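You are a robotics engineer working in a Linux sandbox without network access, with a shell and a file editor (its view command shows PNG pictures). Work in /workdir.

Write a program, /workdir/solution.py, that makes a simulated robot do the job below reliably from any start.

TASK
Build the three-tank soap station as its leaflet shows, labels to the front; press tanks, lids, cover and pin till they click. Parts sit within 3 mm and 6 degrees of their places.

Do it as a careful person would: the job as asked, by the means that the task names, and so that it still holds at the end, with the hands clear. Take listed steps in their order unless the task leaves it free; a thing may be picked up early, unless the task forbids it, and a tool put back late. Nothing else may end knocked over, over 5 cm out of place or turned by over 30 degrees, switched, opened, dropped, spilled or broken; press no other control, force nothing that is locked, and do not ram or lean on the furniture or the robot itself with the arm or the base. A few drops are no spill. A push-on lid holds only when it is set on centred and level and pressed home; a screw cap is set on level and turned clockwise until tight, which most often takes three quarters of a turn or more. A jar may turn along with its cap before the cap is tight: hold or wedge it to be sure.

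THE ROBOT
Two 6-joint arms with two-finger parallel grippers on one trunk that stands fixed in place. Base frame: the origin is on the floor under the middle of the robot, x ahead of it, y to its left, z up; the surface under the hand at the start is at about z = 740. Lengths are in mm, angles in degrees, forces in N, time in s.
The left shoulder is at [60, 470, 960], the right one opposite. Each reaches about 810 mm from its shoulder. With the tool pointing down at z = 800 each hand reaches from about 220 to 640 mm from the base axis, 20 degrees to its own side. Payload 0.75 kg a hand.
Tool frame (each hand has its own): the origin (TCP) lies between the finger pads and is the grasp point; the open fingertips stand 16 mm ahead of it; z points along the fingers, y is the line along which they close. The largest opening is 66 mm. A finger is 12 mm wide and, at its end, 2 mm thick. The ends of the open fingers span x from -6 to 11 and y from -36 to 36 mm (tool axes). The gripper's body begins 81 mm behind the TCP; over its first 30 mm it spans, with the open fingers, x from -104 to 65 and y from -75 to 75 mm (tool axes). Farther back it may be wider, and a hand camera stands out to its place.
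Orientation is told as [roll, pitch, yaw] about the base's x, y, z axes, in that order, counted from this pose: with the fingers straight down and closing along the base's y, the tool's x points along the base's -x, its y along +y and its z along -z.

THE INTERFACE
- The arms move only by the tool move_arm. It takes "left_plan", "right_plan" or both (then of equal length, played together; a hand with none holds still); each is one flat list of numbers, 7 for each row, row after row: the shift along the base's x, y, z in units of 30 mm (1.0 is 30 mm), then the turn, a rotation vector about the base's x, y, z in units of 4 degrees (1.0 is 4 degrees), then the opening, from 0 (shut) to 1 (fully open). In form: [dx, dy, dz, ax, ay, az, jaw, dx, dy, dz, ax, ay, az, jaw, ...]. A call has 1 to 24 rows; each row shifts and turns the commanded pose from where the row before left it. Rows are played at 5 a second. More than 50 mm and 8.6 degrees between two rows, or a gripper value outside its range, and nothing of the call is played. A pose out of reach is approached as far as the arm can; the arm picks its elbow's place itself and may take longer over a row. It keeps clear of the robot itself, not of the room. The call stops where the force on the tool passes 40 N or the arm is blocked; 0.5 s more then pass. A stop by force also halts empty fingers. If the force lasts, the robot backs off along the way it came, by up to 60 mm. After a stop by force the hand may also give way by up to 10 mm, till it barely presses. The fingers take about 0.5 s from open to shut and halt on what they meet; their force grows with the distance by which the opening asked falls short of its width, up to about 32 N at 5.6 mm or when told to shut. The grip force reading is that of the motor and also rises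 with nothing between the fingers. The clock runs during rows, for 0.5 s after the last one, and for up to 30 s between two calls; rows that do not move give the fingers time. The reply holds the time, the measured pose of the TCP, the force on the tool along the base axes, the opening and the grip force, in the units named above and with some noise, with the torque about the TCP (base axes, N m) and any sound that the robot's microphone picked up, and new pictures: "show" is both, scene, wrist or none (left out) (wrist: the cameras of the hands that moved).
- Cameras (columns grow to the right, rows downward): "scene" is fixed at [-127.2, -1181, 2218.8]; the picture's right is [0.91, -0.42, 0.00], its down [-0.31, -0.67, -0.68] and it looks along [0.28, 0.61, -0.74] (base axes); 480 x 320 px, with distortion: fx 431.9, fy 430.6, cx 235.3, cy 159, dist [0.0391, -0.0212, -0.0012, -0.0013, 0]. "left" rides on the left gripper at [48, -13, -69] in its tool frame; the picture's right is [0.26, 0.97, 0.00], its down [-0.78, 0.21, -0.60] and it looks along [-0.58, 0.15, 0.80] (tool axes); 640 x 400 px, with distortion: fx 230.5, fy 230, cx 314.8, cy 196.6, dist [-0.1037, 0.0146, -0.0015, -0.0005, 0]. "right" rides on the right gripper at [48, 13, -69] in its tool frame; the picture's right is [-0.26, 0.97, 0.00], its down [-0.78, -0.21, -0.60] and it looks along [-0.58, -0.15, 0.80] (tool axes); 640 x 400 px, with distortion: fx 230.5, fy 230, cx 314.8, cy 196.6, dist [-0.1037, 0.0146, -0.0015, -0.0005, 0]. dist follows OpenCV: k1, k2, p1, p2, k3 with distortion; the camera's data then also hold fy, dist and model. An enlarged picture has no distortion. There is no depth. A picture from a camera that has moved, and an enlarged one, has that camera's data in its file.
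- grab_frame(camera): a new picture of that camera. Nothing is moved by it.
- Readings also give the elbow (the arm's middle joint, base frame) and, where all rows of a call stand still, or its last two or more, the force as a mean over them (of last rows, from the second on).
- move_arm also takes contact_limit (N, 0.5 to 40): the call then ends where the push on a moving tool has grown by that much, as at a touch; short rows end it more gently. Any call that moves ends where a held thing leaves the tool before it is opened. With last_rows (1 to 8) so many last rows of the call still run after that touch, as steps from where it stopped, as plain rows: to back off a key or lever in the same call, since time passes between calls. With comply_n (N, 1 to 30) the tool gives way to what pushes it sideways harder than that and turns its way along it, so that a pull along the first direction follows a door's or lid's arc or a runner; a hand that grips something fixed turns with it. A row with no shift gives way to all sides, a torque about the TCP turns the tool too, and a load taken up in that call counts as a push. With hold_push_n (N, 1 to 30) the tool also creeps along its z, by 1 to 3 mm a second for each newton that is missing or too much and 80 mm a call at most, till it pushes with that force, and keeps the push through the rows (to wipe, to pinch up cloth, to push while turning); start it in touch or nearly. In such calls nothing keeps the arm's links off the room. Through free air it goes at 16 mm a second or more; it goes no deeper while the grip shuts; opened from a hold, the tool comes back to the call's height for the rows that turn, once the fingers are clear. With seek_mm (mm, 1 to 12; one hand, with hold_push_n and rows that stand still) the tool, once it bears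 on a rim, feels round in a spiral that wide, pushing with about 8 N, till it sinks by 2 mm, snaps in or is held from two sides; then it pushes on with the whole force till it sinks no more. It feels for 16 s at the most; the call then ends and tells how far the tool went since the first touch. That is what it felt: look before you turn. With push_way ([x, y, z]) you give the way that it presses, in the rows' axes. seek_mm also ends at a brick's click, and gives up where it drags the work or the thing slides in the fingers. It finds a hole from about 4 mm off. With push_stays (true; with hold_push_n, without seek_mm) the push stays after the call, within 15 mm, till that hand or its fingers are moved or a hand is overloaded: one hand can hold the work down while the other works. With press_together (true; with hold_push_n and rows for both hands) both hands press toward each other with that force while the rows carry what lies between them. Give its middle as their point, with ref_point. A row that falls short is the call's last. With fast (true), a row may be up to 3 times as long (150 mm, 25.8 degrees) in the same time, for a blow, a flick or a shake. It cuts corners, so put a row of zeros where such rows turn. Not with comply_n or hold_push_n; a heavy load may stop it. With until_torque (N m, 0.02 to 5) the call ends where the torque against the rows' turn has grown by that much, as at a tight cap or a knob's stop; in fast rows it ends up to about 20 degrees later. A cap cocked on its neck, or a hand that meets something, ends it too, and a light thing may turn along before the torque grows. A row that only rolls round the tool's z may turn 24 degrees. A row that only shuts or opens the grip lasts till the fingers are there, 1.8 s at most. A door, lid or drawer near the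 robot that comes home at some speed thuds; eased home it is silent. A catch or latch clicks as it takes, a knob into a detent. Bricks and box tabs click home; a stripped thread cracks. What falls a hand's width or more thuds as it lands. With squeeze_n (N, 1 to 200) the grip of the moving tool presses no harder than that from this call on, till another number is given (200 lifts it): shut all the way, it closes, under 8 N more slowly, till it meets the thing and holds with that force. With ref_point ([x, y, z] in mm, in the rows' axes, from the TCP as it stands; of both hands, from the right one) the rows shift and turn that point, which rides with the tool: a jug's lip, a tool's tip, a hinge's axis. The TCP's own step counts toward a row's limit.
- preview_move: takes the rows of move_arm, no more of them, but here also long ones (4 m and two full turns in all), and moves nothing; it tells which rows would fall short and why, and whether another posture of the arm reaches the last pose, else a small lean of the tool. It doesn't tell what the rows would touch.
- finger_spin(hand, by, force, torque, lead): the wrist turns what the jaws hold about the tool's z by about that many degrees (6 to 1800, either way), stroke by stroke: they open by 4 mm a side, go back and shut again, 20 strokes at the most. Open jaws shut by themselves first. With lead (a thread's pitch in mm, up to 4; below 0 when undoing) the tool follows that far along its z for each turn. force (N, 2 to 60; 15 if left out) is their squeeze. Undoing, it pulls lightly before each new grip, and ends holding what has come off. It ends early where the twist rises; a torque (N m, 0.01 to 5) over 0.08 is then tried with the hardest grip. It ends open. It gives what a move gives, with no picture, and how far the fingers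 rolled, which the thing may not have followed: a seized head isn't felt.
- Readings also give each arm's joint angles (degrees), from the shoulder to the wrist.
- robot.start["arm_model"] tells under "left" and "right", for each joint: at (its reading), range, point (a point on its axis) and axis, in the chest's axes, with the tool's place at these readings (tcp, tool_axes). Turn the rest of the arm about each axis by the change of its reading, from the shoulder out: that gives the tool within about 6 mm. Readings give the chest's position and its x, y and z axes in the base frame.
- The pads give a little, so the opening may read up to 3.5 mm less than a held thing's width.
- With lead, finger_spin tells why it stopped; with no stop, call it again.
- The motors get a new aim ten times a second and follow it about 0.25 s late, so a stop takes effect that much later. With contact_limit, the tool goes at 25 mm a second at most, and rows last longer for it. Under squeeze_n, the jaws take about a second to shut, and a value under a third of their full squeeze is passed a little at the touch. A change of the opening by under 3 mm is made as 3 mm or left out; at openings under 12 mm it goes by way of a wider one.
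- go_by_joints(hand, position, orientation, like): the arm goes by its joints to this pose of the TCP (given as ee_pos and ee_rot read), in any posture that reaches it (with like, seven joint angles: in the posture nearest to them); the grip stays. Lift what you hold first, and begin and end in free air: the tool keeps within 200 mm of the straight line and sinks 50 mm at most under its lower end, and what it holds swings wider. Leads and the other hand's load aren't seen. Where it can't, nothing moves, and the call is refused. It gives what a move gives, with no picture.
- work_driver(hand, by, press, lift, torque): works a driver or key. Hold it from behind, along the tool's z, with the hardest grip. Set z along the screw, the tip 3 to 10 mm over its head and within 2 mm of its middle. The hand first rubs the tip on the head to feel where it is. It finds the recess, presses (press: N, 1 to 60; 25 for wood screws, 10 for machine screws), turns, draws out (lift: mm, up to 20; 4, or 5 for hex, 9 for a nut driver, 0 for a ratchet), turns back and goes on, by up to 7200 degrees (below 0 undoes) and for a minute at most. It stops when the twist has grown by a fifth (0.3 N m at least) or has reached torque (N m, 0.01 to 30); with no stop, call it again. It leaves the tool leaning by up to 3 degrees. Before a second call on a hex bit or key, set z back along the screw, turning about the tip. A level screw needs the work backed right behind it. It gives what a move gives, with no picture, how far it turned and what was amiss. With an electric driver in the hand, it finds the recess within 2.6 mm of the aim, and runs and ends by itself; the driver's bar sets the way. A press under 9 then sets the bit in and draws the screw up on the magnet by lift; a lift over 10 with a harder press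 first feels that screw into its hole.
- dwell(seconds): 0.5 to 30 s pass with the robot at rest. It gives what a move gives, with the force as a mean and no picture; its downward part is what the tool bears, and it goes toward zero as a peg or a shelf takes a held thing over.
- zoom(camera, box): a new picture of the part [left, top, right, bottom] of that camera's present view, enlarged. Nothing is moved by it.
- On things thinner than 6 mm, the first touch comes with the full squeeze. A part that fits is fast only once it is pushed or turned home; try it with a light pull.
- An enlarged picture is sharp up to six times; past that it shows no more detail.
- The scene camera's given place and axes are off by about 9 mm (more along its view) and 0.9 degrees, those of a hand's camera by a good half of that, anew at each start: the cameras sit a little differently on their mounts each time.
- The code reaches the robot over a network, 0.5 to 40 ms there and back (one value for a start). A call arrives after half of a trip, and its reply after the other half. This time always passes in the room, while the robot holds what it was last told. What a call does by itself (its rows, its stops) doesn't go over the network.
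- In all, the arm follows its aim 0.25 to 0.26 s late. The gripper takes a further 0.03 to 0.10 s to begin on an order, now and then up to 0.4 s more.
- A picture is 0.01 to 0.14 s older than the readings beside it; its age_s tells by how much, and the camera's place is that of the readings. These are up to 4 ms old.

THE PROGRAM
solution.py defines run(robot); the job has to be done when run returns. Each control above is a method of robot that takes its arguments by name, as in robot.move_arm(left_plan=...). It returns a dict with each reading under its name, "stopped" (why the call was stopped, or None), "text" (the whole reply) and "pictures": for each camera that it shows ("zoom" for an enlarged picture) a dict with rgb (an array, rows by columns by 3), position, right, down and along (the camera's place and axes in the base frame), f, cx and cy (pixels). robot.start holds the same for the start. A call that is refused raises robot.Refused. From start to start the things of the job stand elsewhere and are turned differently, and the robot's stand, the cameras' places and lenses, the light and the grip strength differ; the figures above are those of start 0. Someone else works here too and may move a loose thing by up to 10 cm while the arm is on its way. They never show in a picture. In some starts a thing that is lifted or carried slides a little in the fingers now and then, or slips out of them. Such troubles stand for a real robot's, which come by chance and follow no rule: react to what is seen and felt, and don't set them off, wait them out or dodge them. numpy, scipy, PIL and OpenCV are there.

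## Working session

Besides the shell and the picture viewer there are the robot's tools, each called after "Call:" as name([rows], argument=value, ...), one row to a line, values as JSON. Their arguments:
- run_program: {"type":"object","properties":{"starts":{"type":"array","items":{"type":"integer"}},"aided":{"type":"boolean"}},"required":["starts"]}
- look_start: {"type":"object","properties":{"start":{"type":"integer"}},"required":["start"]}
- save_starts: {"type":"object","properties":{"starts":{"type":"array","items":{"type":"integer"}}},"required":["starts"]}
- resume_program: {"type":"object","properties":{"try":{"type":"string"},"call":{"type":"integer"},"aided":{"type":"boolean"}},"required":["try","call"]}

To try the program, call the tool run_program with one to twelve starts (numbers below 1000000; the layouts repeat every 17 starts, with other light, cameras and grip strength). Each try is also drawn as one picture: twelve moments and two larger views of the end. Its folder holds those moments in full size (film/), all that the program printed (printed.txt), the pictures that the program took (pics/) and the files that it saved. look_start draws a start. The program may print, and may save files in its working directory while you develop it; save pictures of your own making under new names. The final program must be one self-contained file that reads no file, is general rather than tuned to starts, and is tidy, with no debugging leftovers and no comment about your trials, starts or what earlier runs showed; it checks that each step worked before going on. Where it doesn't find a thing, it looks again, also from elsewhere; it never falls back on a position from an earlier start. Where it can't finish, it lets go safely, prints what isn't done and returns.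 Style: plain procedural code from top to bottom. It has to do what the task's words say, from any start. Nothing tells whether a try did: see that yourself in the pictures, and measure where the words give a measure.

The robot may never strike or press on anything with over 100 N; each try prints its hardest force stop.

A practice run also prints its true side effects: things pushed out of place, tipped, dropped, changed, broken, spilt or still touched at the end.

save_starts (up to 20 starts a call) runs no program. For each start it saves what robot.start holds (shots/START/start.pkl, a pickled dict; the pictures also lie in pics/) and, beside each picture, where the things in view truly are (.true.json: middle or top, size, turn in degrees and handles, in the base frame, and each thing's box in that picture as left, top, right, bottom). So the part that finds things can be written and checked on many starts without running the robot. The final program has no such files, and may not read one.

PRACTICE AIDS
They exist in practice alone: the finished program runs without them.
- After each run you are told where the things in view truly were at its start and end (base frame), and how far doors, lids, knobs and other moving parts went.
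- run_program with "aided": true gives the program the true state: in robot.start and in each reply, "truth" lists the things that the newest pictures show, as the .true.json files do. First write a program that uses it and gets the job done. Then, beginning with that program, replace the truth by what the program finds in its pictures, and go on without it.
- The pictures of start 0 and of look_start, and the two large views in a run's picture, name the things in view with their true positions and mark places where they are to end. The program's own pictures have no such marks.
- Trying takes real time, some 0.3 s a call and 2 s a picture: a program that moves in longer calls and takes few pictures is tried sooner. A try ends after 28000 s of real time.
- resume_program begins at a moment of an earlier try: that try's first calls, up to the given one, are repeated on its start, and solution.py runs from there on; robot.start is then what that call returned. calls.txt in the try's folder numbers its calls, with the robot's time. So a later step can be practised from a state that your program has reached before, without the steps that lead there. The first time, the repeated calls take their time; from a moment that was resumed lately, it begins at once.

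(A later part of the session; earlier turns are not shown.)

View /workdir/dev/m.png

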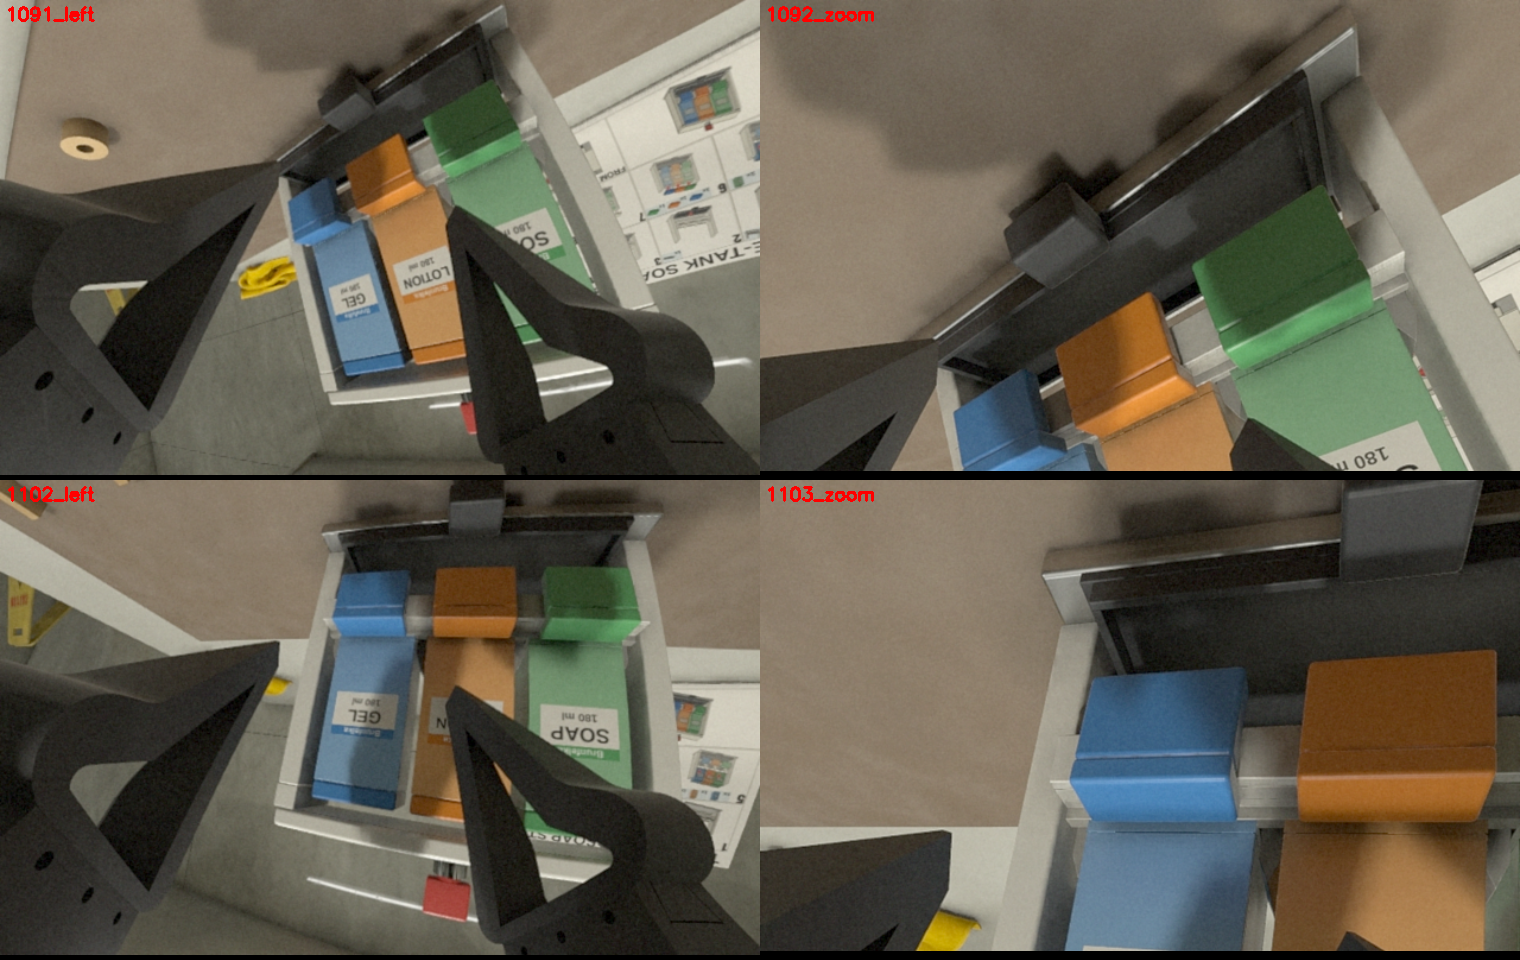

